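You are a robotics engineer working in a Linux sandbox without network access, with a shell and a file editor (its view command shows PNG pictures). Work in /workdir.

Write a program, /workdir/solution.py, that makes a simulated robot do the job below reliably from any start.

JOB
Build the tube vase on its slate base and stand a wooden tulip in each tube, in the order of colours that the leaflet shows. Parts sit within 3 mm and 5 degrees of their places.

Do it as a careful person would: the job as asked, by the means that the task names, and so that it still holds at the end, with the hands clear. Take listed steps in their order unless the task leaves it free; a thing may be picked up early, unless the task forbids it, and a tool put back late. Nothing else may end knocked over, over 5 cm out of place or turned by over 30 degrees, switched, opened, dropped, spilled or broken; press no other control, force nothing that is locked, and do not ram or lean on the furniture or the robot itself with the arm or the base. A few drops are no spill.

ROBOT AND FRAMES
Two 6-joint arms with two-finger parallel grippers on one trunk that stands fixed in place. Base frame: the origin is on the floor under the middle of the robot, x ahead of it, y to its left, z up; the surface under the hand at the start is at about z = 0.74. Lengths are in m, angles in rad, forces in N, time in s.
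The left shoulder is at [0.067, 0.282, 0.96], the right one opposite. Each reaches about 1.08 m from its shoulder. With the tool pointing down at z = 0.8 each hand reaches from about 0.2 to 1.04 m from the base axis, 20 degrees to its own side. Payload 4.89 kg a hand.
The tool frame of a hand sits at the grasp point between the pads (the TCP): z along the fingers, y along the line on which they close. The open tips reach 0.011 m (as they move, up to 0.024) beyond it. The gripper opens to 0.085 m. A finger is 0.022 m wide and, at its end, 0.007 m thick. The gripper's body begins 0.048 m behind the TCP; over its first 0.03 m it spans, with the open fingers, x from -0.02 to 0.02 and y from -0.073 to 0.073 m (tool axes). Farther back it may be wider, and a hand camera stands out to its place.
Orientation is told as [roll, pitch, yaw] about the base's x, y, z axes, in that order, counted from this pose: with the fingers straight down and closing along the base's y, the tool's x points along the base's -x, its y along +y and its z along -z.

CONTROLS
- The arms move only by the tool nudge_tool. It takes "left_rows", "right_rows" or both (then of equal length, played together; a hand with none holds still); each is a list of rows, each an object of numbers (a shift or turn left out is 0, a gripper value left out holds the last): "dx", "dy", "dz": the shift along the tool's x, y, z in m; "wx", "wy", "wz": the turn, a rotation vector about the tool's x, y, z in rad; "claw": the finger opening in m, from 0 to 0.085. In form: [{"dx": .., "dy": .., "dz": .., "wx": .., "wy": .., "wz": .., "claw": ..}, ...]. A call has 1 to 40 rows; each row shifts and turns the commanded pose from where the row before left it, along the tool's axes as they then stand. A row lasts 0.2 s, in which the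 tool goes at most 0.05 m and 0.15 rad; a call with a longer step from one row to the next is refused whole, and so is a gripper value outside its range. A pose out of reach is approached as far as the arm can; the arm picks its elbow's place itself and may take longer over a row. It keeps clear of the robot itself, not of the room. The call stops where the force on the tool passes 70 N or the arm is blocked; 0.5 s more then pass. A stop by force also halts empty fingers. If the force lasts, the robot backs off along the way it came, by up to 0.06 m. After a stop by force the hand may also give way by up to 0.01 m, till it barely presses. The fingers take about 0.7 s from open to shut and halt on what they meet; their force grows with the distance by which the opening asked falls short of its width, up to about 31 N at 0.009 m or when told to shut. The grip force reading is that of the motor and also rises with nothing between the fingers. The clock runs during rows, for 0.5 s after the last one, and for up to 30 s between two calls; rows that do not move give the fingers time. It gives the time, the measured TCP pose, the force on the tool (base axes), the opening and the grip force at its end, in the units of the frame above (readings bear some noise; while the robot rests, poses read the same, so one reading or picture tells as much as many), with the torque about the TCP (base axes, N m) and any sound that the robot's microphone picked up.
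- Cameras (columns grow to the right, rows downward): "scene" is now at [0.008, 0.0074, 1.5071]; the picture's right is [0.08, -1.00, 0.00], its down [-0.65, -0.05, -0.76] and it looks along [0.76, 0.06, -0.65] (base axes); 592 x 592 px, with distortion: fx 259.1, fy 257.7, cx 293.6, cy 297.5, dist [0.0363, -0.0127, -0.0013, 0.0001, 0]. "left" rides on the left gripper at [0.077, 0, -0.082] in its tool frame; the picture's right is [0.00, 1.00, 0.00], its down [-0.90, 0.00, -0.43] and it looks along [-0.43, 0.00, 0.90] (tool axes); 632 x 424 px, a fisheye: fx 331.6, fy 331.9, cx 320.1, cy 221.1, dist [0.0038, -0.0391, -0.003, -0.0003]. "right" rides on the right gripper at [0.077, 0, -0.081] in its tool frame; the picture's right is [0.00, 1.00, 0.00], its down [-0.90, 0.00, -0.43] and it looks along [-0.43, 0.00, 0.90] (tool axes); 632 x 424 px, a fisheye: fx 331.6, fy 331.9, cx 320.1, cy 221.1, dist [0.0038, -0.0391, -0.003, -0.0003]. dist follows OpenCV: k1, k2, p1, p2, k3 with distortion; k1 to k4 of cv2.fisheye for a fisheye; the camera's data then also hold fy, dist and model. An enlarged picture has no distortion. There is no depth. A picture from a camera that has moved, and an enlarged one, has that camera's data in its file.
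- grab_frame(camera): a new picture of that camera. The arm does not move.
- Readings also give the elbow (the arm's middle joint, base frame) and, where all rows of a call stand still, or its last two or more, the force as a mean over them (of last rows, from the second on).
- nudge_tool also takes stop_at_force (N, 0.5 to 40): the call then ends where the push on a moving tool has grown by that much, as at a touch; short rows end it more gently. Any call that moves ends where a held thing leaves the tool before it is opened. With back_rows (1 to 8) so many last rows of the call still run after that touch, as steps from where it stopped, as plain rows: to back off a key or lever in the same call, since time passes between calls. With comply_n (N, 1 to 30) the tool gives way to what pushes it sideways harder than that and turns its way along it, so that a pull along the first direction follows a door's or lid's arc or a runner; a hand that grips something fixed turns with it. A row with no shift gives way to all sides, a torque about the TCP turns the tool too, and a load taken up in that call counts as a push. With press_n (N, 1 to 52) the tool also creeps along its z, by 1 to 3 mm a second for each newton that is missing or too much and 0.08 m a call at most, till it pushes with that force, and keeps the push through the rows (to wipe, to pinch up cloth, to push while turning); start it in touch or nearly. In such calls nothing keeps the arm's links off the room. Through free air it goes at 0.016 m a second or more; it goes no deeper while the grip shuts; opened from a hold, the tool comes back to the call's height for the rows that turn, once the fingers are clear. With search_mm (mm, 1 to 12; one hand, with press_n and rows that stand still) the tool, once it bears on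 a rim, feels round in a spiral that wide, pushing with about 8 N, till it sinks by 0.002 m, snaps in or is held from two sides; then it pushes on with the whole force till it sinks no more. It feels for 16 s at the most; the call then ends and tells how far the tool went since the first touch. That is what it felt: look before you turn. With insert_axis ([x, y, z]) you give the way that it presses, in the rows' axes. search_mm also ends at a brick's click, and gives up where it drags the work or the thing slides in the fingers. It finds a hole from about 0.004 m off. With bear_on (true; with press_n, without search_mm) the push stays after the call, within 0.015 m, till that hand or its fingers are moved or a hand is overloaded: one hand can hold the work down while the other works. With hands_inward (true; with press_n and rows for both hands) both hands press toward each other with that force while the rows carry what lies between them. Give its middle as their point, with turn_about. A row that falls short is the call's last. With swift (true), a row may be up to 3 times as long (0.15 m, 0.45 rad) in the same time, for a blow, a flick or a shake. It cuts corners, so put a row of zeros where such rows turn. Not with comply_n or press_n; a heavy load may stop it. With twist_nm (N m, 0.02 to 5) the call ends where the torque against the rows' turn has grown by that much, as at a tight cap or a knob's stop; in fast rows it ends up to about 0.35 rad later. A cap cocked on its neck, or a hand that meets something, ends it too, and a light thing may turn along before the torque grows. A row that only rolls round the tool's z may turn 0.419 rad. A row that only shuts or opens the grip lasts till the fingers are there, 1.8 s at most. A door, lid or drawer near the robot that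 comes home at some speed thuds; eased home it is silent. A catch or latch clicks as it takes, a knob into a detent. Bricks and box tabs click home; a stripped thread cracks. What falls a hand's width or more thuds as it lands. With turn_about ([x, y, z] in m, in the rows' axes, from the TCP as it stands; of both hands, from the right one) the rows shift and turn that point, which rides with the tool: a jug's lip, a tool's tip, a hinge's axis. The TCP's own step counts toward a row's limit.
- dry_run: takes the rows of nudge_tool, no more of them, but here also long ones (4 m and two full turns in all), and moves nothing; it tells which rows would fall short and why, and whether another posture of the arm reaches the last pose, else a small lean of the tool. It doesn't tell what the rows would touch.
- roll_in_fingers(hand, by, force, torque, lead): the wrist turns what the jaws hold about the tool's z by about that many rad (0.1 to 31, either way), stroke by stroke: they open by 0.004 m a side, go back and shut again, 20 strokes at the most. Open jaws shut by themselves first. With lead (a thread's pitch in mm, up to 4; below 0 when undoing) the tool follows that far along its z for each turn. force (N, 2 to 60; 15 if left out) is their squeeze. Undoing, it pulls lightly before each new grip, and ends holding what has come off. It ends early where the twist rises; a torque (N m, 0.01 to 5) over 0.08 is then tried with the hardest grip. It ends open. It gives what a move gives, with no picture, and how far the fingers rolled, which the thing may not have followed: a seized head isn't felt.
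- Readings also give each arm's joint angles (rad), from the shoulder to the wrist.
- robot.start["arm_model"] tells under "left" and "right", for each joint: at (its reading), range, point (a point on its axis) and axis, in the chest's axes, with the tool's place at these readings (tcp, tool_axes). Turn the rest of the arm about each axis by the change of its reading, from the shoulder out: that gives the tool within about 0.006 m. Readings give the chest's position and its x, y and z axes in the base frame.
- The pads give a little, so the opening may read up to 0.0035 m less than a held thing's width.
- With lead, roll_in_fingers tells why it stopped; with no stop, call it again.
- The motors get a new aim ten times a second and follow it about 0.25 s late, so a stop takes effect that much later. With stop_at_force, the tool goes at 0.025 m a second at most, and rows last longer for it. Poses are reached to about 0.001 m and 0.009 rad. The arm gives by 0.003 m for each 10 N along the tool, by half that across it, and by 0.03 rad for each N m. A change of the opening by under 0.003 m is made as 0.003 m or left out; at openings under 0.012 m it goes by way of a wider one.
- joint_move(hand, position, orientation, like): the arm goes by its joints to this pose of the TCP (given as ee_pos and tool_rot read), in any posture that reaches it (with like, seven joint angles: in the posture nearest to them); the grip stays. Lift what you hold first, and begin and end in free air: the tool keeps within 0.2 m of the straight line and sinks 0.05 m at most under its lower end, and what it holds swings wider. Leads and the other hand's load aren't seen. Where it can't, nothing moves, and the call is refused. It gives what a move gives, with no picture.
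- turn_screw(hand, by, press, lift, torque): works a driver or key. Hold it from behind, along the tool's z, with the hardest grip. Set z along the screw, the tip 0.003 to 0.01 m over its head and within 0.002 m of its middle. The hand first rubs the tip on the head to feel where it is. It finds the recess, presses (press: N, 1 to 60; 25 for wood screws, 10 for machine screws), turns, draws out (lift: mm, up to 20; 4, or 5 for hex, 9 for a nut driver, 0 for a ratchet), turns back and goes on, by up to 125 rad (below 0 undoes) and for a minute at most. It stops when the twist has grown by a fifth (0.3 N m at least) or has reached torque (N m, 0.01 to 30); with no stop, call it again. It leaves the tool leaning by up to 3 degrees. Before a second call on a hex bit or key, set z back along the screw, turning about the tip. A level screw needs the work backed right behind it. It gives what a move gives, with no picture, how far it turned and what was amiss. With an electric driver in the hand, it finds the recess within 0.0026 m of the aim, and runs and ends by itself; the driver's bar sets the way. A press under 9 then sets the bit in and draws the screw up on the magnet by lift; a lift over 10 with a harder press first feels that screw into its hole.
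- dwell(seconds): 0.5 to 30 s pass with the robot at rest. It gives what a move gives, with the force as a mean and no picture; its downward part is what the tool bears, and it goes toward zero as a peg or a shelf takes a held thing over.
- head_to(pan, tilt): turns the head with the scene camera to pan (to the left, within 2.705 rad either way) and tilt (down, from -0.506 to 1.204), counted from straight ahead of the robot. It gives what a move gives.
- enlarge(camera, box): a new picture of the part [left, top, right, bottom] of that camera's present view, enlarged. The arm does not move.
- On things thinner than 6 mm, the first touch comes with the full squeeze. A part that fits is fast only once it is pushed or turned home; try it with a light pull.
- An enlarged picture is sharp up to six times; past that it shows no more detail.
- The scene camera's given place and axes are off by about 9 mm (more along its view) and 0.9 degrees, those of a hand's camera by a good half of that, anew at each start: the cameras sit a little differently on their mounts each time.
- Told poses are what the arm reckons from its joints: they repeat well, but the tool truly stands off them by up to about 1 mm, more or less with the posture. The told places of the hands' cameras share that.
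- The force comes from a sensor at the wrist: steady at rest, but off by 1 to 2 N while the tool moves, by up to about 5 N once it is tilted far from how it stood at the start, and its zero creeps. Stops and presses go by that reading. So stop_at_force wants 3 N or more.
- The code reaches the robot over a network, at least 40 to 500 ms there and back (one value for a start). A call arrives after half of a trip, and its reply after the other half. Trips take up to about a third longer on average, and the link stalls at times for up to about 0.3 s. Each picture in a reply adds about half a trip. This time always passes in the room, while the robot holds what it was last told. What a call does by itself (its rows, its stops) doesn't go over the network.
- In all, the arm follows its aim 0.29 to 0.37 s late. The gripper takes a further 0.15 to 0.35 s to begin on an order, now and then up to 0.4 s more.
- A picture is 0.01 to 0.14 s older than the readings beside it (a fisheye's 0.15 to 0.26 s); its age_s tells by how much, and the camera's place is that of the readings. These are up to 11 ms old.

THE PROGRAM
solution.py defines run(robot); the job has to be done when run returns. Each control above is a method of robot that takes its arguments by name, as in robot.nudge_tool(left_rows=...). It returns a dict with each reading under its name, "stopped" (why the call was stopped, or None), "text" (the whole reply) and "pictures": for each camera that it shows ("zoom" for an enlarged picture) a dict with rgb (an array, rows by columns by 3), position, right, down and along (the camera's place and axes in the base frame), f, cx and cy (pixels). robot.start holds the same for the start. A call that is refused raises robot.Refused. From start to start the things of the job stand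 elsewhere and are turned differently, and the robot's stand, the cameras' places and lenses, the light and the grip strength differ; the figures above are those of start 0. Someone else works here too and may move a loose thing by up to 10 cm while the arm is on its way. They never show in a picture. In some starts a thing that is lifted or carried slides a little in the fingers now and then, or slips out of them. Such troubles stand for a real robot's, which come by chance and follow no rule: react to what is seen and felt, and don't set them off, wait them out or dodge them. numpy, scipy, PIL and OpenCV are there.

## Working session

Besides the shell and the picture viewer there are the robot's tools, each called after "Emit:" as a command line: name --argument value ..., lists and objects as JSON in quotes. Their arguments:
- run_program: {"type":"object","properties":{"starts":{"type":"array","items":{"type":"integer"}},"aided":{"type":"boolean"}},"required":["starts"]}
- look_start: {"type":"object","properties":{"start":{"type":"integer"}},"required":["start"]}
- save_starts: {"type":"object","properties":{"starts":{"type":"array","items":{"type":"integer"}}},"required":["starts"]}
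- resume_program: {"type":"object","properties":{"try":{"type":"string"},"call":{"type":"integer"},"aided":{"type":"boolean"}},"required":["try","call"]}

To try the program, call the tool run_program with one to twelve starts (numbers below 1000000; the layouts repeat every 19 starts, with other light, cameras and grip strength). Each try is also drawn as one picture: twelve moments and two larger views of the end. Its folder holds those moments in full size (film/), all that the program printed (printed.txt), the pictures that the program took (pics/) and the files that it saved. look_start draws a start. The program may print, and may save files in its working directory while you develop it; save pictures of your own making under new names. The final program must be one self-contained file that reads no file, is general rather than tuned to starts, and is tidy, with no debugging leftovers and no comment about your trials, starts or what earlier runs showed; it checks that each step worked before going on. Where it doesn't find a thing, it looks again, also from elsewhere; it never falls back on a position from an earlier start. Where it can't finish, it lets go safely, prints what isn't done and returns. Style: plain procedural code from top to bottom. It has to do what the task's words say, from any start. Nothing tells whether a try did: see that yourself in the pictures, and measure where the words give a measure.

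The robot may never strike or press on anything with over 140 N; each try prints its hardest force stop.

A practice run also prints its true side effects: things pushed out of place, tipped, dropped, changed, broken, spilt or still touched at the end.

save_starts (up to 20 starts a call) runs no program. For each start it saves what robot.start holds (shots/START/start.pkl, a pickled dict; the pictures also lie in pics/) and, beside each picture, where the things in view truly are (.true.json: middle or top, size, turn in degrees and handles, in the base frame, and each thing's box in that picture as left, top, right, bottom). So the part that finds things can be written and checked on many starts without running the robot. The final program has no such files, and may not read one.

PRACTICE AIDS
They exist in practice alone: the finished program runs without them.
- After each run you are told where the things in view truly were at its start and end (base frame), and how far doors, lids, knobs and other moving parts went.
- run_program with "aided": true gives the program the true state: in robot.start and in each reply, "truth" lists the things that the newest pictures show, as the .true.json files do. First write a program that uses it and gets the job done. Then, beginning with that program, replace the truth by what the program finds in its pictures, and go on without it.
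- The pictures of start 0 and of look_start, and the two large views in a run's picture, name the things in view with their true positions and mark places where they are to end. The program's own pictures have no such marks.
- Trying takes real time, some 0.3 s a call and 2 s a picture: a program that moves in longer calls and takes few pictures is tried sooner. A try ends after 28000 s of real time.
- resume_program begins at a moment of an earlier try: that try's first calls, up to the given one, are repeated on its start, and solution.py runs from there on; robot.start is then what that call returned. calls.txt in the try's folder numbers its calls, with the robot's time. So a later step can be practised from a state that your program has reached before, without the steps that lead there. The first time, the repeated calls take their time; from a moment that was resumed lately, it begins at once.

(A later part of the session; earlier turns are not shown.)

```bash
cd /workdir; cat src/55_finders.py src/58_stock.py src/60_plan.py
```

```text
# ---------------------------------------------------------------------------------------------
# Finding the tubes, the uprights, the tulips and the order of the colours
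# ---------------------------------------------------------------------------------------------

STANDING = np.array([0.01, 0.01, 0.0004, 0.002, 0.002, 0.1])
LYING = np.array([0.002, 0.01, 0.001, 0.0, 0.003, 0.1])


def patch(middle, depth, width, height):
    """The corners of a box that stands on `middle` and reaches this far ahead, aside and up."""
    return np.array([np.add(middle, (x, y, z)) for x in (-depth, depth) for y in (-width, width) for z in (0, height)])


def glassiness(picture, feet, known):
    """For tubes standing at these feet: how much greener they are than their ground, and how much is in view."""
    tint = np.log((picture["image"][..., 1] + 12) / (picture["image"][..., 0] + 12))
    free = np.ones_like(tint)
    for pose in known:
        outline = to_pixels(picture, apply(pose, SHAPES["tube"]["edges"][:, :3] * (1.15, 1.15, 1)))
        cv2.fillConvexPoly(free, cv2.convexHull(np.clip(outline, -9999, 9999).astype(np.int32)), 0)
    away = unit((feet - camera_pose(picture)[:3, 3]) * (1, 1, 0))[:, None]
    aside = away[..., [1, 0, 2]] * (1, -1, 0)
    axis = feet[:, None] + np.linspace(0.008, TUBE_LENGTH - 0.008, 10)[:, None] * (0, 0, 1)
    values = [sample(tint, to_pixels(picture, axis + offset * aside)) for offset in (-0.018, -0.006, 0.006, 0.018)]
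    contrast = np.minimum(values[1] - values[0], values[2] - values[3]) + 0.5 * (values[1] + values[2] - values[0] - values[3])
    pixels = to_pixels(picture, axis)
    slant = 1 - unit(axis - camera_pose(picture)[:3, 3])[..., 2] ** 2
    seen = in_view(picture, pixels, 20) * sample(free, pixels) * np.minimum(1, slant / 0.35)
    return (np.clip(contrast / 0.2, -0.5, 1) * (np.abs(contrast) < 1) * seen).mean(axis=1), seen.mean(axis=1)


def close_ups(kind, pose, cameras, margin=0.015):
    return [photograph(camera, corners_of(kind, pose, margin)) for camera in cameras]


def find_tubes(pictures, middle, radius, count, known=()):
    """Up to `count` poses of tubes that stand on the table round a place, other than the known ones."""
    offsets = np.arange(-radius, radius, 0.004)
    feet = np.array([(middle[0] + x, middle[1] + y, state["table"]) for x in offsets for y in offsets])
    found, cover, cameras = [], all_but(), sorted({picture["camera"] for picture in pictures})
    for _ in range(count + 4):
        scores, shares = np.sum([glassiness(picture, feet, [*known, *found]) for picture in pictures], axis=0)
        scores /= shares + 0.3
        guess, score = shift(*feet[scores.argmax()]), scores.max()
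        if score < 0.3 or len(found) == count:
            break
        closer = close_ups("tube", guess, cameras, 0.025)
        pose = search(closer, "tube", guess, guess, (0.016, 0.016, 0, 0, 0, 0), 0.001, cover)
        pose, share, _ = refine(closer, "tube", pose, pose, STANDING * (1, 1, 1, 1, 1, 0), cover)
        log('tube', pose[:2, 3], score, share)
        if share > 0.5 and all(apart(pose, other) > 0.024 for other in [*known, *found]):
            found.append(shift(*pose[:2, 3], state["table"]))
        feet = feet[(scores > min(0.1, np.median(scores))) & (np.linalg.norm(feet - guess[:3, 3], axis=1) > 0.02)]
    return found


def find_upright(pictures, name, guess, reach):
    """The pose of a standing upright near the guess, or None."""
    cover = all_but(name)
    pose = search(pictures, "upright", guess, guess, (reach, reach, 0, 0, 0, 0.1), 0.001, cover)
    pose, share, _ = refine(pictures, "upright", pose, pose, np.array([0.01, 0.01, 0.001, 0.01, 0.005, 0.05]), cover)
    log('upright', pose[:3, 3], twist_of(pose)[3:], share)
    return pose if share > 0.35 else None


def hue_of(colour):
    """A colour as a point in the colour wheel, with the camera's flattening of bright tones undone."""
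    hue, saturation, _ = cv2.cvtColor(np.float32([[colour / (262 - colour)]]), cv2.COLOR_RGB2HSV)[0, 0]
    return saturation * np.array([np.cos(np.radians(hue)), np.sin(np.radians(hue))])


def flower_colour(pictures, pose):
    """The colour of a tulip's head where it is darkest, because sunlight washes the colours out."""
    points = apply(pose, np.vstack([ring(0, 0, z, radius)[:, :3] for z in np.arange(0.214, 0.234, 0.002) for radius in (0.006, 0.0115)]))
    colours = np.vstack([sample(picture["image"], to_pixels(picture, points)) for picture in pictures])
    return np.median(colours[np.argsort(colours.sum(axis=1))[:len(colours) // 4]], axis=0)


def lying(foot, heading):
    """The pose of a round part that lies level, with its x upward."""
    return shift(*foot) @ turn(z=heading) @ turn(y=np.pi / 2) @ turn(z=np.pi)


def greenness(image):
    red, green, blue = np.moveaxis(image + 8, -1, 0)
    return np.clip(np.log(green / np.maximum(red, blue)) / 0.25, 0, 1)


def find_tulips(pictures, middle, radius, height):
    """The poses of the tulips that lie at this height round a place."""
    views = [top_view(picture, middle, height, radius, 0.002) for picture in pictures]
    green, points = np.mean([greenness(image) * inside for image, inside, _ in views], axis=0).astype(np.float32), views[0][2]
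    centre, tracks = (len(green) - 1) / 2, []
    for heading in np.arange(-90, 90, 1.5):
        to_image = cv2.getRotationMatrix2D((centre, centre), heading, 1)
        ridge = cv2.blur(cv2.warpAffine(green, to_image, green.shape, flags=cv2.INTER_LINEAR | cv2.WARP_INVERSE_MAP), (3, 80))
        ridge -= np.maximum(np.roll(ridge, 6, axis=1), np.roll(ridge, -6, axis=1))
        tracks.append(cv2.warpAffine(ridge, to_image, green.shape))
    headings, scores = np.radians(np.argmax(tracks, axis=0) * 1.5 - 90), np.max(tracks, axis=0)
    found = []
    while scores.max() > 0.4:
        at = np.unravel_index(scores.argmax(), scores.shape)
        way = np.array([np.cos(headings[at]), np.sin(headings[at]), 0])
        scores[(np.abs((points - points[at]) @ np.cross((0, 0, 1), way)) < 0.02) & (np.abs((points - points[at]) @ way) < 0.2)] = 0
        track = points[at] + np.arange(-0.2, 0.2, 0.001)[:, None] * way
        profile = sum(greenness(sample(picture["image"], to_pixels(picture, track))) for picture in pictures)
        pivot = shift(*track[np.convolve(profile, np.ones(200), "same").argmax()]) @ turn(z=headings[at])
        fits = [refine(pictures, "tulip", pivot @ lying((-0.1 * np.cos(flip), 0, 0), flip), pivot, LYING, reaches=(0.002, 0.0013, 0.001))
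                for flip in (0, np.pi)]
        matches = [sum(likeness(picture, "tulip", fit[0], fit[0][None], 0.001)[0] for picture in pictures) for fit in fits]
        pose, share, _ = fits[np.argmax(matches)]
        log('tulip', apply(pose, (0, 0, 0.1245)), pose[:3, 2], [fit[1] for fit in fits], matches)
        if share > 0.35:
            found.append(pose)
    return found


def find_leaflet(picture, middle):
    guess = shift(*middle)
    pose = search([picture], "leaflet", guess, guess, (0.1, 0.14, 0, 0, 0, 0.14), 0.003)
    slack = np.array([0.02, 0.02, 0.002, 0.005, 0.02, 0.1])
    pose, share, _ = refine([picture], "leaflet", pose, pose, slack, reaches=(0.006, 0.003, 0.002, 0.001))
    log('leaflet', pose[:3, 3], twist_of(pose)[3:], share)
    return pose if share > 0.25 else None


def read_strip(camera, leaflet):
    """The colours of the five flowers in the leaflet's view from above, from left to right. None if unclear."""
    picture = photograph(camera, apply(leaflet, around(on_leaflet(*STRIP), 0.075)))
    pose, share, _ = refine([picture], "leaflet", leaflet, leaflet, np.array([0.005, 0.005, 0.005, 0.003, 0.003, 0.003]))
    colours = []
    for place in range(-2, 3):
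        spot = [on_leaflet(STRIP[0] + place * DOT_PITCH + a, STRIP[1] + b) for a, b in ring(0, 0, 0, 0.002, 12)[:, :2]]
        colours.append(np.median(sample(picture["image"], to_pixels(picture, apply(pose, spot))), axis=0))
    log('strip', share, np.round(colours))
    return colours if share > 0.6 else None
# ---------------------------------------------------------------------------------------------
# Taking stock
# ---------------------------------------------------------------------------------------------

UPRIGHTS = ("first upright", "second upright")
TUBES = tuple(f"tube {number}" for number in range(1, 6))
TULIPS = tuple(f"tulip {number}" for number in range(1, 6))


def calibrate_cameras():
    slate, block = pose_of("slate")[:3, 3], pose_of("block")[:3, 3]
    pictures = [photograph("scene", patch(slate - (0.1, 0, 0), 0.2, 0.2, 0.03)),
                photograph("scene", patch((slate + block) / 2, 0.2, 0.33, 0.03))]
    for hand in HANDS:
        pictures += calibration_views(hand)
        park(hand)
        pictures.append(photograph(hand, np.vstack([corners_of(name, pose_of(name), 0.02) for name in FLAT])))
    for rough in (True, False, False):
        sightings = [sighting for picture in pictures for sighting in sightings_in(picture, rough)]
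        agreed = calibrate(sightings)
    log('calibration', len(agreed), agreed.sum(), state["table"], [twist_of(state["correction"][h]) for h in HANDS])
    for hand in HANDS:
        if sum(good and sighting[0]["camera"] == hand for good, sighting in zip(agreed, sightings)) < 6:
            raise Trouble(f"the {hand} camera's pictures do not agree with each other")


def survey_uprights():
    for name, (x, y) in zip(UPRIGHTS, BLOCK_SLOTS):
        guess = pose_of("block") @ shift(x, y, BLOCK_HEIGHT)
        note(name, "upright", find_upright(close_ups("upright", guess, ("scene", "right")), name, guess, 0.006))


def survey_tubes():
    middle = pose_of("block")[:3, 3] + (0.02, 0.1, 0)
    pictures = [photograph(camera, patch(middle, 0.28, 0.3, TUBE_LENGTH)) for camera in ("scene", *HANDS)]
    for name, pose in itertools.zip_longest(TUBES, find_tubes(pictures, middle, 0.38, 5)):
        note(name, "tube", pose)


def survey_tulips():
    """Finds the tulips, and numbers them by the tubes that the leaflet shows them in."""
    slate = pose_of("slate")[:3, 3]
    middle = slate + (-0.08, 0.32, 0.029)
    pictures = [photograph(camera, patch(middle, 0.21, 0.21, 0.02)) for camera in ("scene", "left")]
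    poses = find_tulips(pictures, middle, 0.27, middle[2])
    leaflet = find_leaflet(photograph("scene", patch(slate + (0.19, 0.2, 0), 0.1, 0.3, 0.28)), slate + (0.13, 0.2, 0))
    note("leaflet", "leaflet", leaflet)
    wanted = read_strip("scene", leaflet)
    colours = [flower_colour(pictures, pose) for pose in poses]
    unlike = np.array([[np.sum((hue_of(dot) - hue_of(colour)) ** 2) for colour in colours] for dot in wanted])
    log('colours', np.round(colours), linear_sum_assignment(unlike)[1], [pose[1, 3] for pose in poses])
    for name, index in zip(TULIPS, linear_sum_assignment(unlike)[1]):
        note(name, "tulip", poses[index])
    middle = np.mean([apply(pose, (0, 0, 0.124)) for pose in poses], axis=0)
    note("rest", "rest", shift(*middle[:2], state["table"]) @ turn(z=np.median([np.arctan2(pose[1, 2], pose[0, 2]) for pose in poses])))
    state["left bound"] = max(state["left bound"], middle[1] + 0.26)


def set_backdrop():
    """Keeps the arms out of the space behind the farthest part, where other things stand and overhang."""
    far = max([pose_of(name)[0, 3] for name in TUBES if pose_of(name) is not None] + [pose_of("slate")[0, 3] + 0.12])
    state["backdrop"] = [(shift(far + room + 0.2, -0.3, state["table"] + height), np.array([0.2, 0.8, half]), 0)
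                         for room, height, half in ((0.04, 0.12, 0.12), (0.01, 0.285, 0.045))]


def survey():
    for hand in HANDS:
        park(hand)
    turn_head(0.0, 0.65)
    find_flat_parts()
    calibrate_cameras()
    survey_uprights()
    survey_tubes()
    survey_tulips()
    set_backdrop()
    state["surveyed"] = True

# ---------------------------------------------------------------------------------------------
# Choosing the hand and the grip
# ---------------------------------------------------------------------------------------------

CLEAR = 0.03        # the fingers come down on a part, and leave it, straight over this height
CARRY = 0.045       # how far over its place a part is lifted, and how far over its opening it arrives
HOVER = 0.008       # how far over its opening a part is lined up

# For each kind of part: the room beside it for the open fingers, the push that seats it, in how
# many turns about its z it is the same, and the heights over its seat at which it enters an opening.
ROOM = {"upright": 0.009, "wide rail": 0.007, "narrow rail": 0.007, "tube": 0.008, "tulip": 0.009}
PUSH = {"upright": 14, "wide rail": 14, "narrow rail": 14, "tube": 8, "tulip": 4}
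TURNS = {"upright": 2, "wide rail": 2, "narrow rail": 2, "tube": 24, "tulip": 24}
ENTRIES = {"upright": (TENON,), "wide rail": (UPRIGHT_TOP - LOWER_STEP, UPPER_STEP - LOWER_STEP),
           "narrow rail": (UPRIGHT_TOP - UPPER_STEP,), "tulip": (TUBE_LENGTH - TUBE_FLOOR,),
           "tube": tuple(step + SOCKET_DEPTH for step in (UPPER_STEP + RAIL_HEIGHT, LOWER_STEP + RAIL_HEIGHT, 0.0))}


def kind_of(name):
    return state["things"][name]["kind"]


def width_of(kind, held_at):
    """How wide a part is between the fingers."""
    if kind == "upright":
        return 0.012 if abs(held_at[1, 1]) > 0.7 else 0.038
    if kind == "tulip":
        return 2 * STEM_RADIUS + 2 * abs(held_at[:2, 3] @ held_at[:2, 1])
    return {"wide rail": 0.056, "narrow rail": 0.042, "tube": 2 * TUBE_RADIUS}[kind]


def opening_for(kind, held_at):
    return width_of(kind, held_at) + 2 * ROOM[kind]


def grip(kind, lean, low, depth, along=0.0, spin=0.0):
    """The tool's pose in a part's frame: the pads reach down to `low`, and `depth` past the part's middle."""
    tips = turn(z=spin) @ shift(along, 0, low + depth * np.cos(lean) + 0.011 * abs(np.sin(lean))) @ turn(y=-lean) @ DOWN
    return tips @ shift(z=depth - finger_reach(width_of(kind, tips)))


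def grips_of(kind, fallen):
    """The grips that suit a kind of part, each with a price. One that has fallen over is taken by the finger tips."""
    if kind == "upright" and fallen:
        return [(grip(kind, lean, 0.06, (0.004 - 0.011 * np.cos(lean)) / np.sin(lean), spin=np.pi / 2), 0.5 * abs(lean - 1.0))
                for lean in (0.7, 0.85, 1.0, 1.15, 1.3, 1.45)]
    if kind == "upright":
        return [(grip(kind, lean, low, 0.014), 0.3 * abs(lean - 0.5) + price)
                for lean in (-0.3, 0.0, 0.25, 0.5, 0.7, 0.9, 1.1) for low, price in ((0.064, 0.0), (0.078, 0.15))]
    if kind == "tube":
        return [(grip(kind, lean, TUBE_LENGTH - 0.021, (0.0095 - 0.011 * np.cos(lean)) / np.sin(lean) if fallen else 0.009), 0.5 * abs(lean - 0.7))
                for lean in ((0.9, 1.05, 1.2, 1.35) if fallen else (0.0, 0.3, 0.5, 0.7, 0.9, 1.1))]
    if kind == "tulip" and fallen:
        return [(grip(kind, lean, LEAF_FOOT - 0.025, 0.005), 0.5 * abs(lean - 1.3)) for lean in (1.05, 1.2, 1.35, 1.5)]
    if kind == "tulip":
        return [(shift(y=0.0035) @ grip(kind, lean, ENTRIES[kind][0] + 0.003, 0.011, spin=np.pi + roll), abs(lean - 1.4) + abs(roll))
                for lean in (1.2, 1.35, 1.5) for roll in (0.0, -0.13, 0.13, -0.26, 0.26, -0.4, 0.4, -0.52, 0.52)]
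    return [(grip(kind, lean, 0.002, 0.005, along, np.pi / 2), abs(lean - 0.1) + 12 * abs(along))
            for lean in (-0.4, -0.2, 0.0, 0.2, 0.4, 0.6) for along in (0.0, -0.024, 0.024, -0.05, 0.05)]


def has_fallen(name):
    pose = pose_of(name)
    if kind_of(name) == "tulip":
        return apply(pose, (0, 0, 0.13))[2] < state["table"] + 0.02
    return pose[2, 2] < 0.7


def raised(pose, height):
    return shift(z=height) @ pose


def last_height(kind, held_at):
    """How far over its seat a part is let go, because lower down the fingers would meet the rim of its opening."""
    if kind not in ("tube", "tulip"):
        return 0.0
    tips = apply(held_at, [(x, 0, finger_reach(width_of(kind, held_at))) for x in (-0.011, 0.011)])
    return max(0.0, ENTRIES[kind][0] + 0.0025 - tips[:, 2].min())


def way_out(hand, tool, opening, boxes, rise):
    """The cost and the end of the best way for empty fingers from a grip: up by `rise`, then up or back."""
    balls, best = gripper_balls(opening), (np.inf, None)
    if crowding(hand, [tool], balls, boxes) < np.inf:
        for share in (0.0, 0.5, 1.0) if rise else (1.0,):
            end = shift(*0.08 * unit(np.array([0, 0, 1 - share]) - share * tool[:3, 2])) @ raised(tool, rise)
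            cost = crowding(hand, way_through([tool, raised(tool, rise), end], 0.025), balls, boxes) + 0.1 * abs(share - 0.5)
            best = min(best, (cost, end), key=lambda way: way[0])
    return best


def awkwardness(hand, tool):
    """A small price for a wrist that is turned away from the way the arm comes."""
    outward = tool[:2, 3] - state["shoulder"][hand][:2]
    return 0.08 * (lean_and_spin(tool)[1] - np.arctan2(outward[1], outward[0])) ** 2


def best_pick(hand, name, held_at, boxes):
    """The cost, the grip in the part's frame and the stand-off pose for taking a part by one of its like grips."""
    kind, options = kind_of(name), [(np.inf, None, None)]
    for step in range(1 if kind == "tulip" and not has_fallen(name) else TURNS[kind]):
        turned = turn(z=2 * np.pi * step / TURNS[kind]) @ held_at
        tool = pose_of(name) @ turned
        if tool[2, 2] < -0.3:
            cost, stand_off = way_out(hand, tool, opening_for(kind, held_at), boxes, CLEAR)
            options.append((cost + awkwardness(hand, tool) + 5 * tool[2, 1] ** 2, turned, stand_off))
    return min(options, key=lambda option: option[0])


def best_place(hand, kind, held_at, seat, boxes):
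    """The cost, the turn of the part about its z and the way out, for setting it on its seat by this grip."""
    options = [(np.inf, None, None)]
    for step in range(TURNS[kind]):
        spin = turn(z=2 * np.pi * step / TURNS[kind])
        tool = seat @ spin @ held_at
        last = raised(tool, last_height(kind, held_at))
        way = way_through([last, raised(tool, ENTRIES[kind][0] + CARRY)], 0.025)
        cost = crowding(hand, way, gripper_balls(width_of(kind, held_at)), boxes)
        if cost < np.inf:
            leaving, stand_off = way_out(hand, last, opening_for(kind, held_at), boxes, 0.0 if kind == "tulip" else CLEAR)
            options.append((cost + leaving / 2 + awkwardness(hand, tool), spin, stand_off))
    return min(options, key=lambda option: option[0])


def best_plan(names, seat):
    """The part of these, the hand, the grip and the stand-off pose that bring it to its seat with the most room."""
    best, least, kind = None, np.inf, kind_of(names[0])
    for fallen in {has_fallen(name) for name in names}:
        for hand, (held_at, price) in itertools.product(HANDS, grips_of(kind, fallen)):
            if price < least:
                price += best_place(hand, kind, held_at, seat, obstacles(names if len(names) == 1 else ()))[0]
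            for name in names:
                if price < least and has_fallen(name) == fallen:
                    cost, turned, stand_off = best_pick(hand, name, held_at, obstacles([name]))
                    if price + cost < least:
                        best, least = (name, hand, turned, stand_off), price + cost
    log('plan', least, best and best[:2], best and lean_and_spin(pose_of(best[0]) @ best[2]))
    return best
```

```bash
cd /workdir; cat src/70_handle.py src/80_run.py dev/log.py dev/rec.py dev/build.sh dev/resume.sh dev/lg.sh
```

```text
# ---------------------------------------------------------------------------------------------
# Taking a part and fitting it
# ---------------------------------------------------------------------------------------------

def seat_of(place):
    return pose_of("slate") @ place


def set_slate(pose):
    """Notes where the slate is, and with it all that has been built on it."""
    note("slate", "slate", pose)
    for name, place in state["places"].items():
        note(name, kind_of(name), pose @ place)
    built = [(kind_of(name), place) for name, place in state["places"].items() if kind_of(name) not in ("tube", "tulip")]
    built.append(("slate", np.eye(4)))
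    SHAPES["vase"] = {
        "edges": np.vstack([np.c_[apply(place, SHAPES[kind]["edges"][:, :3]), SHAPES[kind]["edges"][:, 3:] @ place[:3, :3].T]
                            for kind, place in built]),
        "boxes": np.vstack([SHAPES[kind]["boxes"] + np.r_[place[:3, 3], 0, 0, 0, 0] for kind, place in built])}


def level_frame(pose, height):
    """A level frame at this height along a part's z, with its x along the part if that lies."""
    lies = abs(pose[2, 2]) < 0.5
    return shift(*apply(pose, (0, 0, height))) @ turn(z=np.arctan2(pose[1, 2], pose[0, 2]) if lies else yaw_of(pose))


def spot(hand, name, reach):
    """Looks at a part from where the hand is. True if it is within `reach` of where it was thought to be."""
    kind, guess, cover = kind_of(name), pose_of(name), all_but(name)
    pictures = close_ups(kind, guess, [hand], reach + 0.005)
    pivot = level_frame(guess, 0.1 if kind == "tulip" else 0.0)
    turning = 0.0 if kind == "tube" else 1.0
    pose = search(pictures, kind, guess, pivot, (reach, reach, 0, 0, 0, turning * 4 * reach), 0.001, cover)
    pose, share, _ = refine(pictures, kind, pose, pivot, np.array([0.005, 0.005, 0.0001, 0.0002, 0.0002, 0.05 * turning]), cover)
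    log('spot', name, twist_of(inverse(pivot) @ pose @ inverse(guess) @ pivot) * 1000, share, truth_error(kind, pose))
    if share > 0.55:
        note(name, kind, pose)
    return share > 0.55


def check_grip(hand, name, width):
    if not (0.004 if kind_of(name) == "tulip" else width - 0.0045) < finger_gap(hand) < width + 0.0035:
        raise Trouble(f"the fingers are {1000 * finger_gap(hand):.0f} mm apart, and the {name} is {1000 * width:.0f} mm across")


def pick(name, hand, held_at, stand_off):
    kind = kind_of(name)
    park(OTHER[hand])
    travel(hand, stand_off, opening_for(kind, held_at))
    for reach in (0.012, 0.004):
        if not spot(hand, name, reach):
            raise Trouble(f"the {name} is no longer where it was")
        tool = pose_of(name) @ held_at
        settle(hand, raised(tool, CLEAR))
    if not feel(hand, [raised(tool, height) for height in (0.025, 0.02, 0.015, 0.011, 0.008, 0.005, 0.003, 0.0015, 0.0)], 6):
        log('stopped', (tool_pose(hand) - tool)[:3, 3])
        if apart(tool_pose(hand), tool) > 0.003:
            raise Trouble(f"the fingers met something on their way down to the {name}")
    set_fingers(hand, 0.0)
    log('gap', finger_gap(hand), state["readings"][hand + "_grip_force"], state["readings"][hand + "_wrist_force"])
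    if kind == "tulip": photograph(hand, around(tool[:3, 3], 0.05))  # dev
    check_grip(hand, name, width_of(kind, held_at))
    slip = twist_of(inverse(tool_pose(hand)) @ tool)
    state["held"][hand] = (name, step_of(slip * (1, 0, 1, 0, 1, 0)) @ inverse(held_at))
    state["last seen"][name] = pose_of(name)
    note(name, kind, None)
    move(hand, [raised(state["aim"][hand], CARRY)], pace=0.4)
    check_grip(hand, name, width_of(kind, held_at))


def held_pose(hand):
    return tool_pose(hand) @ state["held"][hand][1]


def cover_of_vase(hand):
    kind = kind_of(state["held"][hand][0])
    return all_but("slate", *state["places"]) + ([] if kind == "tube" else placed_boxes(kind, held_pose(hand)))


def watch(hand, later):
    """Brings the free hand's camera to see the held part from the side, where its sliding shows best."""
    free, kind, part = OTHER[hand], kind_of(state["held"][hand][0]), held_pose(hand)
    points = apply(part, part_balls(kind)[:, :3])
    points = np.vstack([points, np.tile(raised(part, -0.04)[:3, 3], (len(points) // 2, 1))])
    target, cover, options = points.mean(axis=0), covering_boxes(free, [hand]) + all_but("slate", *state["places"]), []
    for heading, lean, spin in itertools.product(np.arange(-2.1, 2.2, 0.3), (0.15, 0.4, 0.7, 1.0), (0.0, 1.0)):
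        for distance, aside in itertools.product((0.26, 0.33, 0.43), (0.0, -0.7, 0.7)):
            pose = looking(free, target, distance, leaning(heading, lean, spin * heading), aside)
            eye = (pose @ state["mount"][free])[:3, 3]
            slant = 1 - abs(unit(target - eye) @ tool_pose(hand)[:3, 1])
            options.append((3 * slant + 2 * distance + 0.2 * abs(aside) + 0.5 * apart(pose, tool_pose(free)), eye, pose))
    boxes, balls, best, least = obstacles(arm=hand, later=later), gripper_balls(0.085), None, np.inf
    for cost, eye, pose in sorted(options, key=lambda option: option[0]):
        if cost < least:
            cost += crowding(free, [pose], balls, boxes, room=0.04)
        if cost < least:
            cost += 4 * hidden(eye, points, cover).mean()
        if cost < least and route(free, pose, 0.085) is not None:
            best, least = pose, cost
    log('watch', least, best is not None and best[:3, 3], best is not None and lean_and_spin(best))
    if best is not None and apart(best, state["aim"][free]) > 0.03:
        travel(free, best, 0.085)


def measure_vase(hand, seat, camera):
    """Looks where the vase stands, just before this hand adds to it."""
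    guess, kind, cover = pose_of("slate"), kind_of(state["held"][hand][0]), cover_of_vase(hand)
    pictures = close_ups("vase", guess, [camera])
    if kind in ("upright", "tube"):
        pictures.append(photograph(camera, patch(seat[:3, 3], 0.055, 0.06, ENTRIES[kind][0])))
    pivot = shift(*seat[:2, 3], guess[2, 3]) @ turn(z=yaw_of(guess))
    pose = search(pictures, "vase", guess, pivot, (0.006, 0.006, 0, 0, 0, 0.02), 0.001, cover)
    pose, share, _ = refine(pictures, "vase", pose, pivot, np.array([0.005, 0.005, 0.0001, 0.0002, 0.0002, 0.02]), cover)
    log('vase', twist_of(inverse(pivot) @ pose @ inverse(guess) @ pivot) * 1000, share, truth_error("slate", pose))
    if share < 0.35:
        raise Trouble("the vase is no longer where it was")
    set_slate(pose)


def side_view(hand, seat):
    """The free hand's picture of the held part and its seat, set straight by the vase that it shows."""
    kind, slate = kind_of(state["held"][hand][0]), pose_of("slate")
    picture = photograph(OTHER[hand], np.vstack([corners_of(kind, held_pose(hand), 0.025), patch(seat[:3, 3], 0.05, 0.06, -0.02)]))
    pose, share, _ = refine([picture], "vase", slate, seat, np.array([0.001, 0.001, 0.001, 0.0002, 0.0002, 0.001]), cover_of_vase(hand))
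    log('  side', (pose @ inverse(slate) @ seat - seat)[:3, 3] * 1000, share)
    if share > 0.35:
        picture["told"] = slate @ inverse(pose) @ picture["told"]
    return picture


def measure_hold(hand, seat):
    """Looks at how the part now lies in the fingers, in which it may have slid and turned."""
    name, hold = state["held"][hand]
    kind, tool, cover = kind_of(name), tool_pose(hand), all_but(name)
    guess, width = tool @ hold, width_of(kind, inverse(hold))
    check_grip(hand, name, width)
    pictures = close_ups(kind, guess, [hand], 0.025) + [side_view(hand, seat)]
    pivot = shift(*apply(tool, (0, 0, finger_reach(width) - 0.01))) @ turn(z=yaw_of(tool @ turn(z=np.pi / 2)) - np.pi / 2)
    fits = []
    for ranges, favour in (((0.002, 0, 0.002, 0, 0.02, 0), 1.15), ((0.01, 0, 0.006 if "rail" in kind else 0.028, 0, 0.3, 0), 1.0)):
        pose = search(pictures, kind, guess, pivot, ranges, 0.001, cover)
        pose, share, _ = refine(pictures, kind, pose, pivot, np.array([0.002, 0.001, 0.002, 0.003, 0.02, 0.003]), cover)
        fits.append((favour * sum(likeness(picture, kind, pose, pose[None], 0.0007, cover)[0] for picture in pictures), share, pose))
    _, share, pose = max(fits, key=lambda fit: fit[0])
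    log('hold', name, twist_of(inverse(pivot) @ pose @ inverse(guess) @ pivot) * 1000, share, [fit[0] for fit in fits], truth_error(kind, guess), truth_error(kind, pose))
    if share > 0.3:
        state["held"][hand] = (name, inverse(tool) @ pose)


def misfit(hand, seat):
    """How far the held part is beside its seat, how far it has yet to go down, and by what angle it leans."""
    kind, pose = kind_of(state["held"][hand][0]), inverse(seat) @ held_pose(hand)
    return np.hypot(*pose[:2, 3]), pose[2, 3] - last_height(kind, inverse(state["held"][hand][1])), np.arccos(min(1.0, pose[2, 2]))


def lower(hand, seat):
    """Lowers the held part till it bears on something, slowly where it enters an opening."""
    kind, start = kind_of(state["held"][hand][0]), state["aim"][hand]
    top = height = (start @ state["held"][hand][1])[2, 3] - seat[2, 3]
    last, poses = last_height(kind, inverse(state["held"][hand][1])), []
    while height > (last if last > 0.002 else -0.004):
        near = min(abs(height - 0.001 - entry) for entry in (*ENTRIES[kind], last))
        height -= np.clip(near - 0.003, 0.001, 0.005)
        poses.append(raised(start, height - top))
    feel(hand, poses, PUSH[kind])
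    log('lowered', (tool_pose(hand)[:2, 3] - start[:2, 3]) * 1000, np.array(misfit(hand, seat)) * 1000, state["readings"][hand + "_wrist_force"], bool(state["readings"]["stopped"]))


def feel_round(hand, kind):
    """Feels for the opening in a small spiral while the part bears on its rim."""
    before = tool_pose(hand)
    play(hand, [], rest=5, press_n=PUSH[kind], search_mm=3.0, insert_axis=[float(v) for v in -before[2, :3]])
    state["aim"][hand] = tool_pose(hand)
    log('searched', (tool_pose(hand) - before)[:3, 3] * 1000, state["readings"][hand + "_wrist_force"])


def over_seat(hand, place, spin, height):
    """The tool's pose that puts the held part at this height over its opening."""
    name, hold = state["held"][hand]
    return raised(seat_of(place) @ spin @ inverse(hold), ENTRIES[kind_of(name)][0] + height)


def line_up(hand, place):
    """Brings the held part just over its opening. Gives the way out for the hand, from where it lets go."""
    name = state["held"][hand][0]
    kind = kind_of(name)
    for _ in range(3):
        hold = state["held"][hand][1]
        cost, spin, stand_off = best_place(hand, kind, inverse(hold), seat_of(place), obstacles())
        if spin is None:
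            raise Trouble(f"the {name} cannot be brought to its place as it is held")
        last = raised(seat_of(place) @ spin @ inverse(hold), last_height(kind, inverse(hold)))
        log('place', cost, lean_and_spin(last))
        if "rail" in kind:
            travel(hand, shift(*-0.09 * pose_of("slate")[:3, 0]) @ over_seat(hand, place, spin, CARRY))
            measure_vase(hand, seat_of(place), hand)
        travel(hand, over_seat(hand, place, spin, CARRY))
        watch(hand, [last, stand_off])
        measure_hold(hand, seat_of(place))
        if np.linalg.norm(twist_of(inverse(hold) @ state["held"][hand][1])[3:]) < 0.08:
            break
        park(OTHER[hand])
    move(hand, [over_seat(hand, place, spin, HOVER)], pace=0.4)
    if "rail" not in kind:
        measure_vase(hand, seat_of(place), OTHER[hand] if kind == "tulip" else hand)
    measure_hold(hand, seat_of(place))
    settle(hand, over_seat(hand, place, spin, HOVER / 2))
    return inverse(last) @ stand_off


def insert(hand, seat):
    """Lowers the part that is lined up. Gives True once the cameras show it on its seat."""
    kind = kind_of(state["held"][hand][0])
    for attempt in range(3):
        lower(hand, seat)
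        measure_hold(hand, seat)
        beside, left, lean = misfit(hand, seat)
        log('misfit', beside * 1000, left * 1000, lean)
        if beside > (0.006 if kind == "tulip" else 0.003) or lean > 0.045:
            return False
        if left < (0.005 if kind == "tulip" else 0.002):
            return True
        if attempt < 2 and kind != "tulip":
            feel_round(hand, kind)
    return False


def let_go(hand):
    name, hold = state["held"][hand]
    set_fingers(hand, opening_for(kind_of(name), inverse(hold)))
    state["held"][hand] = None


def fit(hand, place):
    name = state["held"][hand][0]
    kind = kind_of(name)
    for _ in range(3):
        way_back = line_up(hand, place)
        if insert(hand, seat_of(place)):
            break
        depth = seat_of(place)[2, 3] + ENTRIES[kind][0] - held_pose(hand)[2, 3]
        move(hand, [raised(state["aim"][hand], depth + CARRY)], pace=0.3)
    else:
        raise Trouble(f"the {name} does not go down to its seat")
    let_go(hand)
    state["places"][name] = place
    set_slate(pose_of("slate"))
    tool = state["aim"][hand]
    move(hand, [raised(tool, 0.0 if kind == "tulip" else CLEAR), tool @ way_back], pace=0.5)
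    photograph(OTHER[hand], corners_of(kind, seat_of(place), 0.03))  # dev
    log('placed', name, truth_error(kind, seat_of(place)))


def steps():
    """The leaflet's steps: the parts that may go to each place, and that place in the slate's frame."""
    top = SLATE_HEIGHT
    return ([(UPRIGHTS, shift(0, y, top)) for y in (SLOT, -SLOT)]
            + [(("wide rail",), shift(z=top + LOWER_STEP)), (("narrow rail",), shift(z=top + UPPER_STEP))]
            + [(TUBES, shift(0, y, top - SOCKET_DEPTH)) for y in HOLES]
            + [((name,), shift(0, y, top - SOCKET_DEPTH + TUBE_FLOOR)) for name, y in zip(TULIPS[::-1], HOLES[::-1])])


def dev_recover(name):
    for hand in HANDS:
        if state["held"][hand] or apart(tool_pose(hand), pose_of("slate")) < 0.9:
            state["held"][hand] = None
            set_fingers(hand, min(0.085, finger_gap(hand) + 0.02))
            move(hand, [raised(state["aim"][hand], 0.06)], pace=0.5)
    for hand in HANDS:
        park(hand)
    before = pose_of(name) if pose_of(name) is not None else state["last seen"][name]
    kind = kind_of(name)
    for camera in ("scene", *HANDS):
        photograph(camera, patch((0.75, 0, 0.74), 0.3, 0.5, 0.15))
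        photograph(camera, patch(before[:3, 3], 0.2, 0.2, 0.15))
    log('TRUTH', [(t['centre'], t['yaw'], t['tilt']) for t in state['truth'] if t['name'] == _TN[kind][0]], 'was', apply(before, (0, 0, _TN[kind][1])))
    known = [apply(pose_of(n), (0, 0, _TN[kind][1])) for n in state["things"] if n != name and kind_of(n) == kind and pose_of(n) is not None]
    t = [t for t in state['truth'] if t['name'] == _TN[kind][0] and all(np.linalg.norm(k - t['centre']) > 0.012 for k in known)][0]
    if kind == "tulip" or t['tilt'] > 3:
        log('SKIPPED', name)
        note(name, kind, None)
        return False
    note(name, kind, shift(*t['centre']) @ turn(z=np.radians(t['yaw'] + 90)) @ shift(z=-_TN[kind][1] - 0.001))
    return True


def run(robot):
    if not resumed(robot):  # dev
        begin(robot)
        survey()
    set_slate(pose_of("slate"))
    for names, place in steps():
        if any(np.allclose(place, other) for other in state["places"].values()):
            continue
        snapshot()  # dev
        for attempt in range(3):
            loose = [name for name in names if name not in state["places"] and pose_of(name) is not None]
            if not loose:
                break
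            name, hand, held_at, stand_off = best_plan(loose, seat_of(place))
            try:
                pick(name, hand, held_at, stand_off)
                fit(hand, place)
                break
            except Trouble as trouble:
                log('TROUBLE', str(trouble), truth_error(kind_of(name), tool_pose(hand)))
                print(trouble)
                if not dev_recover(name) and kind_of(name) not in ("tube", "tulip"):
                    return
    for hand in HANDS:
        park(hand)
    photograph("scene", corners_of("vase", pose_of("slate"), 0.15))  # dev




def _fmt(v):
    if isinstance(v, str): return v
    if isinstance(v, (bool, np.bool_)) or v is None: return str(v)
    try:
        a = np.asarray(v, float)
    except Exception:
        return '(' + ' '.join(_fmt(x) for x in v) + ')' if isinstance(v, (tuple, list)) else str(v)
    if a.ndim == 0: return '%.4g' % a
    return '[' + ' '.join(_fmt(x) for x in np.round(a, 4)) + ']'
def log(*items):
    LOG.append('#%s ' % state.get('call', 0) + ' '.join(_fmt(v) for v in items))
    if ECHO: print(LOG[-1])
LOG = []; ECHO = False

_TN = {'slate': ('slate base', 0.012), 'upright': ('oak upright', 0.0505), 'wide rail': ('wide rail', 0.006), 'narrow rail': ('narrow rail', 0.006), 'tube': ('glass tube', 0.069), 'tulip': ('wooden tulip', 0.1245)}
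def truth_error(kind, pose):
    n, h = _TN[kind]; c = apply(pose, (0, 0, h))
    ts = [t for t in state.get('truth') or [] if t['name'] == n]
    if not ts: return 'T?'
    t = min(ts, key=lambda t: np.linalg.norm(c - t['centre']))
    e = (c - t['centre']) * 1000
    return 'E(%.1f %.1f %.1f tilt %s)' % (*e, t['tilt'])

SNAP = None
def snapshot():
    import pickle
    keep = {k: v for k, v in state.items() if k not in ('robot', 'truth', 'readings')}
    keep['lens'] = {c: {**p, 'rgb': p['rgb'].shape} for c, p in state['lens'].items()}
    if not ECHO: pickle.dump(keep, open('snap_%d.pkl' % state.get('call', 0), 'wb'))
    log('snapshot')
def resumed(robot):
    if SNAP is None: return False
    import pickle, base64
    state.clear(); state.update(pickle.loads(base64.b64decode(SNAP)))
    state['lens'] = {c: {**p, 'rgb': np.zeros(p['rgb'], np.uint8)} for c, p in state['lens'].items()}
    state['robot'] = robot; state['readings'] = robot.dwell(seconds=0.5)
    return True


# ---- development recorder ----
import pickle, time, traceback
_inner_run = run
class _Recorder:
    def __init__(self, robot):
        self._r = robot; self.start = robot.start; self.Refused = robot.Refused
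        self.log = [('start', None, self._slim(robot.start))]
    def _slim(self, r):
        r = dict(r)
        r['pictures'] = {k: {a: (cv2.imencode('.png', b, [16, 1])[1] if a == 'rgb' else b) for a, b in v.items()} for k, v in r.get('pictures', {}).items()}
        return r
    def __getattr__(self, name):
        def call(**kw):
            r = getattr(self._r, name)(**kw)
            self.log.append((name, kw, self._slim(r)))
            n = len(self.log) - 1
            if r.get('truth'): state['truth'] = r['truth']
            extra = [l for l in r['text'].split('\n') if name in ('nudge_tool', 'dwell') and not l.startswith(('time_s', 'left_', 'right_', 'chest', 'head pan', 'stops so', 'left joints', 'right joints'))]
            extra = [l.replace('the force on the tool changed by as much as was asked; the commanded pose now lies on the row\'s line, as far along as the tool got', 'force') for l in extra]
            if extra: LOG.append('   #%d t=%.0f ' % (n, r.get('time_s', 0)) + ' | '.join(extra)[:400])
            state['call'] = n
            return r
        return call
def run(robot):
    rec = _Recorder(robot)
    try:
        _inner_run(rec)
    except Exception:
        LOG.append(traceback.format_exc()); print('CRASH', traceback.format_exc().strip().split('\n')[-1])
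    open('log.txt', 'w').write('\n'.join(LOG) + '\n')
    pickle.dump({k: state.get(k) for k in ('correction', 'things', 'table', 'mount', 'places', 'held', 'backdrop', 'left bound', 'surveyed')}, open('state.pkl', 'wb'))
    pickle.dump(rec.log, open('rec.pkl', 'wb'))
cd /workdir; cat src/*.py dev/log.py dev/rec.py > solution.py; python -c "import ast;ast.parse(open('/workdir/solution.py').read())"
# usage: resume.sh RUN CALL [extra.py]
cd /workdir; sh dev/build.sh; [ -n "$3" ] && cat $3 >> solution.py
python - "$1" "$2" <<'P'
import sys,base64
open('/workdir/solution.py','a').write('\nSNAP = %r\n'%base64.b64encode(open(f'/workdir/runs/{sys.argv[1]}/snap_{sys.argv[2]}.pkl','rb').read()).decode())
P
# usage: lg.sh RUN [exclude regex]
sed -n '/colours/,$p' /workdir/runs/$1/log.txt | grep -v -E "${2:-XXXX}|: force$|^  File|^    [a-z~_ ]|^Traceback" | cut -c1-260
```

```bash
cd /workdir; echo ---39; sed -n '1,/colours/p' runs/012_start39/log.txt | cut -c1-200; echo ---47; cat runs/012_start47/log.txt | cut -c1-220 | grep -v "^    "; echo ---53; cat runs/012_start53/log.txt | cut -c1-220
```

```text
---39
#35 calibration 51 51 0.7396 [[-0.0016 -0.0003 -0.0065 -0.0052 -0.0077 -0.006] [-0.003 -0.002 -0.0013 0.0047 -0.0026 0.0018]]
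#37 upright [0.7314 -0.2552 0.773] [0.0006 -0.0016 0.0045] 0.9134
#39 upright [0.7314 -0.335 0.7729] [0.0008 -0.0014 0.0035] 0.8855
#45 tube [0.9526 -0.0994] 0.7239 0.6672
#48 tube [0.9413 -0.3979] 0.5698 0.5854
#51 tube [0.8778 -0.3639] 0.4515 0.6416
#54 tube [0.7424 -0.2822] 0.4131 0.3682
#57 tube [0.6098 -0.2338] 0.3754 0.6807
#60 tube [0.9062 -0.5989] 0.3435 0.4032
#63 tube [0.7801 -0.2711] 0.3168 0.3592
#66 tube [1.114 -0.0017] 0.304 0.3444
#68 tulip [0.7406 0.2586 0.7697] [0.9971 -0.0765 -0.0021] [0.5119 0.6265] [0.526 0.3264]
#68 tulip [0.7363 0.209 0.7701] [0.9973 -0.0734 -0.0016] [0.656 0.6714] [0.5459 0.3607]
#68 tulip [0.7447 0.3088 0.7704] [0.9975 -0.0708 -0.0007] [0.6589 0.654] [0.5036 0.3366]
#68 tulip [0.7488 0.3586 0.7702] [0.9974 -0.0716 -0.0009] [0.6457 0.6889] [0.4793 0.328]
#68 tulip [0.7518 0.4085 0.7703] [0.9973 -0.0728 -0.001] [0.628 0.5922] [0.398 0.2881]
#69 leaflet [0.9121 0.2167 0.7477] [-0.0067 0.0103 0.0198] 0.4944
#70 strip 0.9993 [[136 26 29] [192 146 42] [59 30 82] [209 202 192] [186 69 35]]
#70 colours [[167 159 142] [176 134 22] [97 11 11] [119 35 7] [27 8 39]] [2 1 4 0 3] [0.2682 0.2181 0.3176 0.3675 0.4175]
---47
#36 calibration 45 45 0.7396 [[0.0044 -0.0008 0.0103 -0.0016 0.0023 -0.0009] [0.0032 0.0069 0.005 -0.0055 -0.0008 -0.002]]
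#38 upright [0.7519 -0.1308 0.7717] [-0.0067 -0.0066 0.0417] 0.425
#40 upright [0.7539 -0.2181 0.7717] [-0.0001 -0.0007 -0.0204] 0.447
#46 tube [0.6319 -0.2115] 0.8858 0.7196
#49 tube [0.9216 0.031] 0.8854 0.7002
#52 tube [1.013 -0.1064] 0.8736 0.6268
#55 tube [0.952 -0.0976] 0.7913 0.6662
#58 tube [0.5878 0.0548] 0.7363 0.7154
#60 tulip [0.8057 0.4653 0.7697] [0.9991 0.0414 -0.0004] [0.6469 0.6822] [0.5304 0.3278]
#60 tulip [0.8044 0.5154 0.7697] [0.9991 0.0413 -0.0015] [0.6896 0.5625] [0.4573 0.2768]
#60 tulip [0.8085 0.4148 0.7697] [0.9994 0.0356 -0.0015] [0.5444 0.3425] [0.5174 0.2721]
#60 tulip [0.809 0.3649 0.7697] [0.9992 0.0389 -0.0022] [0.608 0.4662] [0.5859 0.3369]
#60 tulip [0.8104 0.3149 0.7702] [0.9992 0.04 -0.0018] [0.681 0.4143] [0.6197 0.3355]
#61 leaflet [0.9859 0.309 0.7484] [-0.0071 -0.0137 0.0726] 0.6007
#62 strip 0.9809 [[152 29 28] [206 157 42] [63 30 73] [218 209 185] [193 68 31]]
#62 colours [[95 22 2] [21 4 21] [72 6 4] [125 109 80] [119 81 7]] [2 4 1 3 0] [0.4602 0.5103 0.4103 0.3601 0.3099]
#62 snapshot
#62 plan 0.04495 (first upright left) ([0.0149 -0.5063 0] 0.04349)
#64 spot first upright [-13.64 -0.0687 0.0042 0.0062 0.0031 -52.93] 0.5432 E(-18.0 52.9 0.2 tilt 0)
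#64 TROUBLE the first upright is no longer where it was E(-4.7 54.6 102.6 tilt 0)
#76 TRUTH (([0.756 -0.184 0.822] -89 0) ([0.758 -0.264 0.822] -89 0)) was [0.7516 -0.1305 0.8222]
#76 plan inf None None
Traceback (most recent call last):
  File "solution.py", line 1589, in run
  File "solution.py", line 1507, in run
TypeError: cannot unpack non-iterable NoneType object

---53
#35 calibration 17 15 0.7424 [[-0.0018 0.0035 0.0006 0.0195 0.0131 0.0074] [0.0013 0.0007 -0.0055 -0.0076 -0.0073 0.0052]]
Traceback (most recent call last):
  File "solution.py", line 1589, in run
    _inner_run(rec)
    ~~~~~~~~~~^^^^^
  File "solution.py", line 1497, in run
    survey()
    ~~~~~~^^
  File "solution.py", line 1060, in survey
    calibrate_cameras()
    ~~~~~~~~~~~~~~~~~^^
  File "solution.py", line 1013, in calibrate_cameras
    raise Trouble(f"the {hand} camera's pictures do not agree with each other")
<run_path>.Trouble: the left camera's pictures do not agree with each other
```

```bash
cd /workdir; cat dev/load.py dev/show.py dev/show2.py dev/truthstate.py dev/t11.py; ls runs/012_start47 | head -30
```

```text
import glob,os,sys,pickle,json,cv2,numpy as np
def source(): return ''.join(open(f).read() for f in sorted(glob.glob('/workdir/src/*.py'))+['/workdir/dev/log.py'])
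def module():
    import types
    open('/tmp/sol_src.py','w').write(source())
    m=types.ModuleType('sol'); exec(compile(source(),'/tmp/sol_src.py','exec'),m.__dict__); m.ECHO=True; return m
def prep(m,pic,cam,cover=None):
    pic.update(camera=cam,told=m.told_pose(pic),cover=cover or [])
    pic['image']=cv2.GaussianBlur(pic['rgb'].astype(np.float32),(0,0),0.7); return pic
def draw(m,pic,items,scale=1,cover=()):
    im=cv2.resize(pic['rgb'][:,:,::-1].copy(),None,fx=scale,fy=scale,interpolation=cv2.INTER_CUBIC)
    for kind,pose in items:
        P,_=m.visible_edges(pic,kind,pose,cover)
        for u,v in (m.to_pixels(pic,P)+0.5)*scale-0.5: cv2.circle(im,(int(u*16),int(v*16)),10,(255,0,255),-1,cv2.LINE_AA,4)
    return im
def fat(r):
    r=dict(r); r['pictures']={k:{a:(cv2.imdecode(b,1) if a=='rgb' else b) for a,b in v.items()} for k,v in r.get('pictures',{}).items()}; return r
class End(BaseException): pass
class Replay:
    class Refused(Exception): pass
    def __init__(s,run,stop=None):
        s.log=pickle.load(open(f'/workdir/runs/{run}/rec.pkl','rb')); s.start=fat(s.log[0][2]); s.i=0; s.stop=stop
    def __getattr__(s,name):
        def call(**kw):
            s.i+=1
            if s.i>=len(s.log) or s.log[s.i][0]!=name or (s.stop and s.i>=s.stop): raise End(f'call {s.i}: {name}')
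            return fat(s.log[s.i][2])
        return call
def pictures(m,run):
    """all enlarged pictures of a run, prepared as photograph() does, with the call number"""
    rp=Replay(run); m.begin(rp); out=[]
    for i,(name,kw,r) in enumerate(rp.log):
        if 'left_ee_pos' in r: m.state['readings']=r
        if name=='enlarge':
            p=prep(m,fat(r)['pictures']['zoom'],kw['camera'],m.covering_boxes(kw['camera'])); p['call']=i; p['truth']=r.get('truth')
            if kw['camera']!='scene': p['tool']=p['told']@m.inverse(m.state['mount'][kw['camera']]); p['gap']=m.finger_gap(kw['camera'])
            out.append(p)
    return out
from load import *
from sheet import sheet
m=module(); P=pictures(m,sys.argv[1]); calls=eval(sys.argv[2])
if not calls: print([(p['call'],p['camera'][0],int(p['f'])) for p in P]); sys.exit()
ims=[]
for p in P:
    if p['call'] in calls:
        im=p['rgb'][:,:,::-1].copy(); cv2.putText(im,str(p['call']),(5,25),0,0.8,(0,255,255),2); ims.append(im)
sheet(ims,'../v/a.png',int(sys.argv[3]),int(sys.argv[4]))
from load import *
from sheet import sheet
m=module(); ims=[]
for run,calls in eval(sys.argv[1]):
    for p in pictures(m,run):
        if p['call'] in calls:
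            im=p['rgb'][:,:,::-1].copy(); cv2.putText(im,run[-2:]+':'+str(p['call']),(5,25),0,0.8,(0,255,255),2); ims.append(im)
sheet(ims,'../v/a.png',int(sys.argv[2]),int(sys.argv[3]))
from load import *
def setup(m,k):
    class R: pass
    r=R(); r.start=pickle.load(open(f'/workdir/shots/{k}/start.pkl','rb')); m.begin(r)
    T=[]
    for c in ('scene','left','right'):
        for t in json.load(open(f'/workdir/shots/{k}/pics/000_{c}.true.json'))['things']:
            if not any(t['name']==u['name'] and t['centre']==u['centre'] for u in T): T.append(t)
    get=lambda n:[t for t in T if t['name']==n]
    P=lambda t,h:m.shift(*t['centre'])@m.turn(z=np.radians((t['yaw']+180)%180-90))@m.shift(z=-h)
    for n,k2,h in (('slate base','slate',.012),('wide rail','wide rail',.006),('narrow rail','narrow rail',.006)): m.note(k2,k2,P(get(n)[0],h))
    ups=sorted(get('oak upright'),key=lambda t:-t['centre'][1])
    for n,t in zip(m.UPRIGHTS,ups): m.note(n,'upright',P(t,.0505))
    b=m.pose_of(m.UPRIGHTS[0])@m.shift(0.032,-0.06,-0.032); m.note('block','block',b)
    for n,t in zip(m.TUBES,get('glass tube')): m.note(n,'tube',m.shift(*t['centre'])@m.shift(z=-.069))
    for n,t in zip(m.TULIPS,get('wooden tulip')):
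        h=np.radians((t['yaw']+180)%180-90); m.note(n,'tulip',m.shift(*t['centre'])@m.lying((-0.1245*np.cos(h),-0.1245*np.sin(h),-0.0005),h))
    rest=(get('tulip rest') or [{'centre':list(np.median([t['centre'] for t in get('wooden tulip')] or [[0.7,0.32,0]],axis=0)[:2])+[0.756],'yaw':-90}])[0]; m.note('rest','rest',P(rest,.016)); m.state['left bound']=max(m.state['left bound'],rest['centre'][1]+0.26)
    m.note('leaflet','leaflet',m.shift(*m.pose_of('slate')[:3,3]+(0.13,0.2,0)))
    m.set_backdrop(); m.state['surveyed']=True; m.set_slate(m.pose_of('slate'))
    return len(get('glass tube')),len(get('wooden tulip')),len(ups)
from truthstate import *
import time,multiprocessing as mp
def go(k):
    m=module(); m.ECHO=False
    try: out=[str(k),str(setup(m,k))]; t0=time.time()
    except Exception as e: return f'{k} {e!r}'
    for names,place in m.steps():
        ns=[n for n in names if n not in m.state['places'] and n in m.state['things']]
        if not ns: continue
        p=m.best_plan(ns,m.seat_of(place))
        if p is None: out.append('NONE:'+ns[0]); n=ns[0]
        else: n=p[0]; out.append(p[1][0]+'%.1f'%float(m.LOG[-1].split()[2]))
        m.state['places'][n]=place; m.set_slate(m.pose_of('slate'))
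    return ' '.join(out)+' %.0fs'%(time.time()-t0)
if __name__=='__main__':
    for l in mp.Pool(2).map(go,eval(sys.argv[1])): print(l)
calls.txt
film
film.png
log.txt
pics
printed.txt
rec.pkl
snap_62.pkl
solution.py
state.pkl
```

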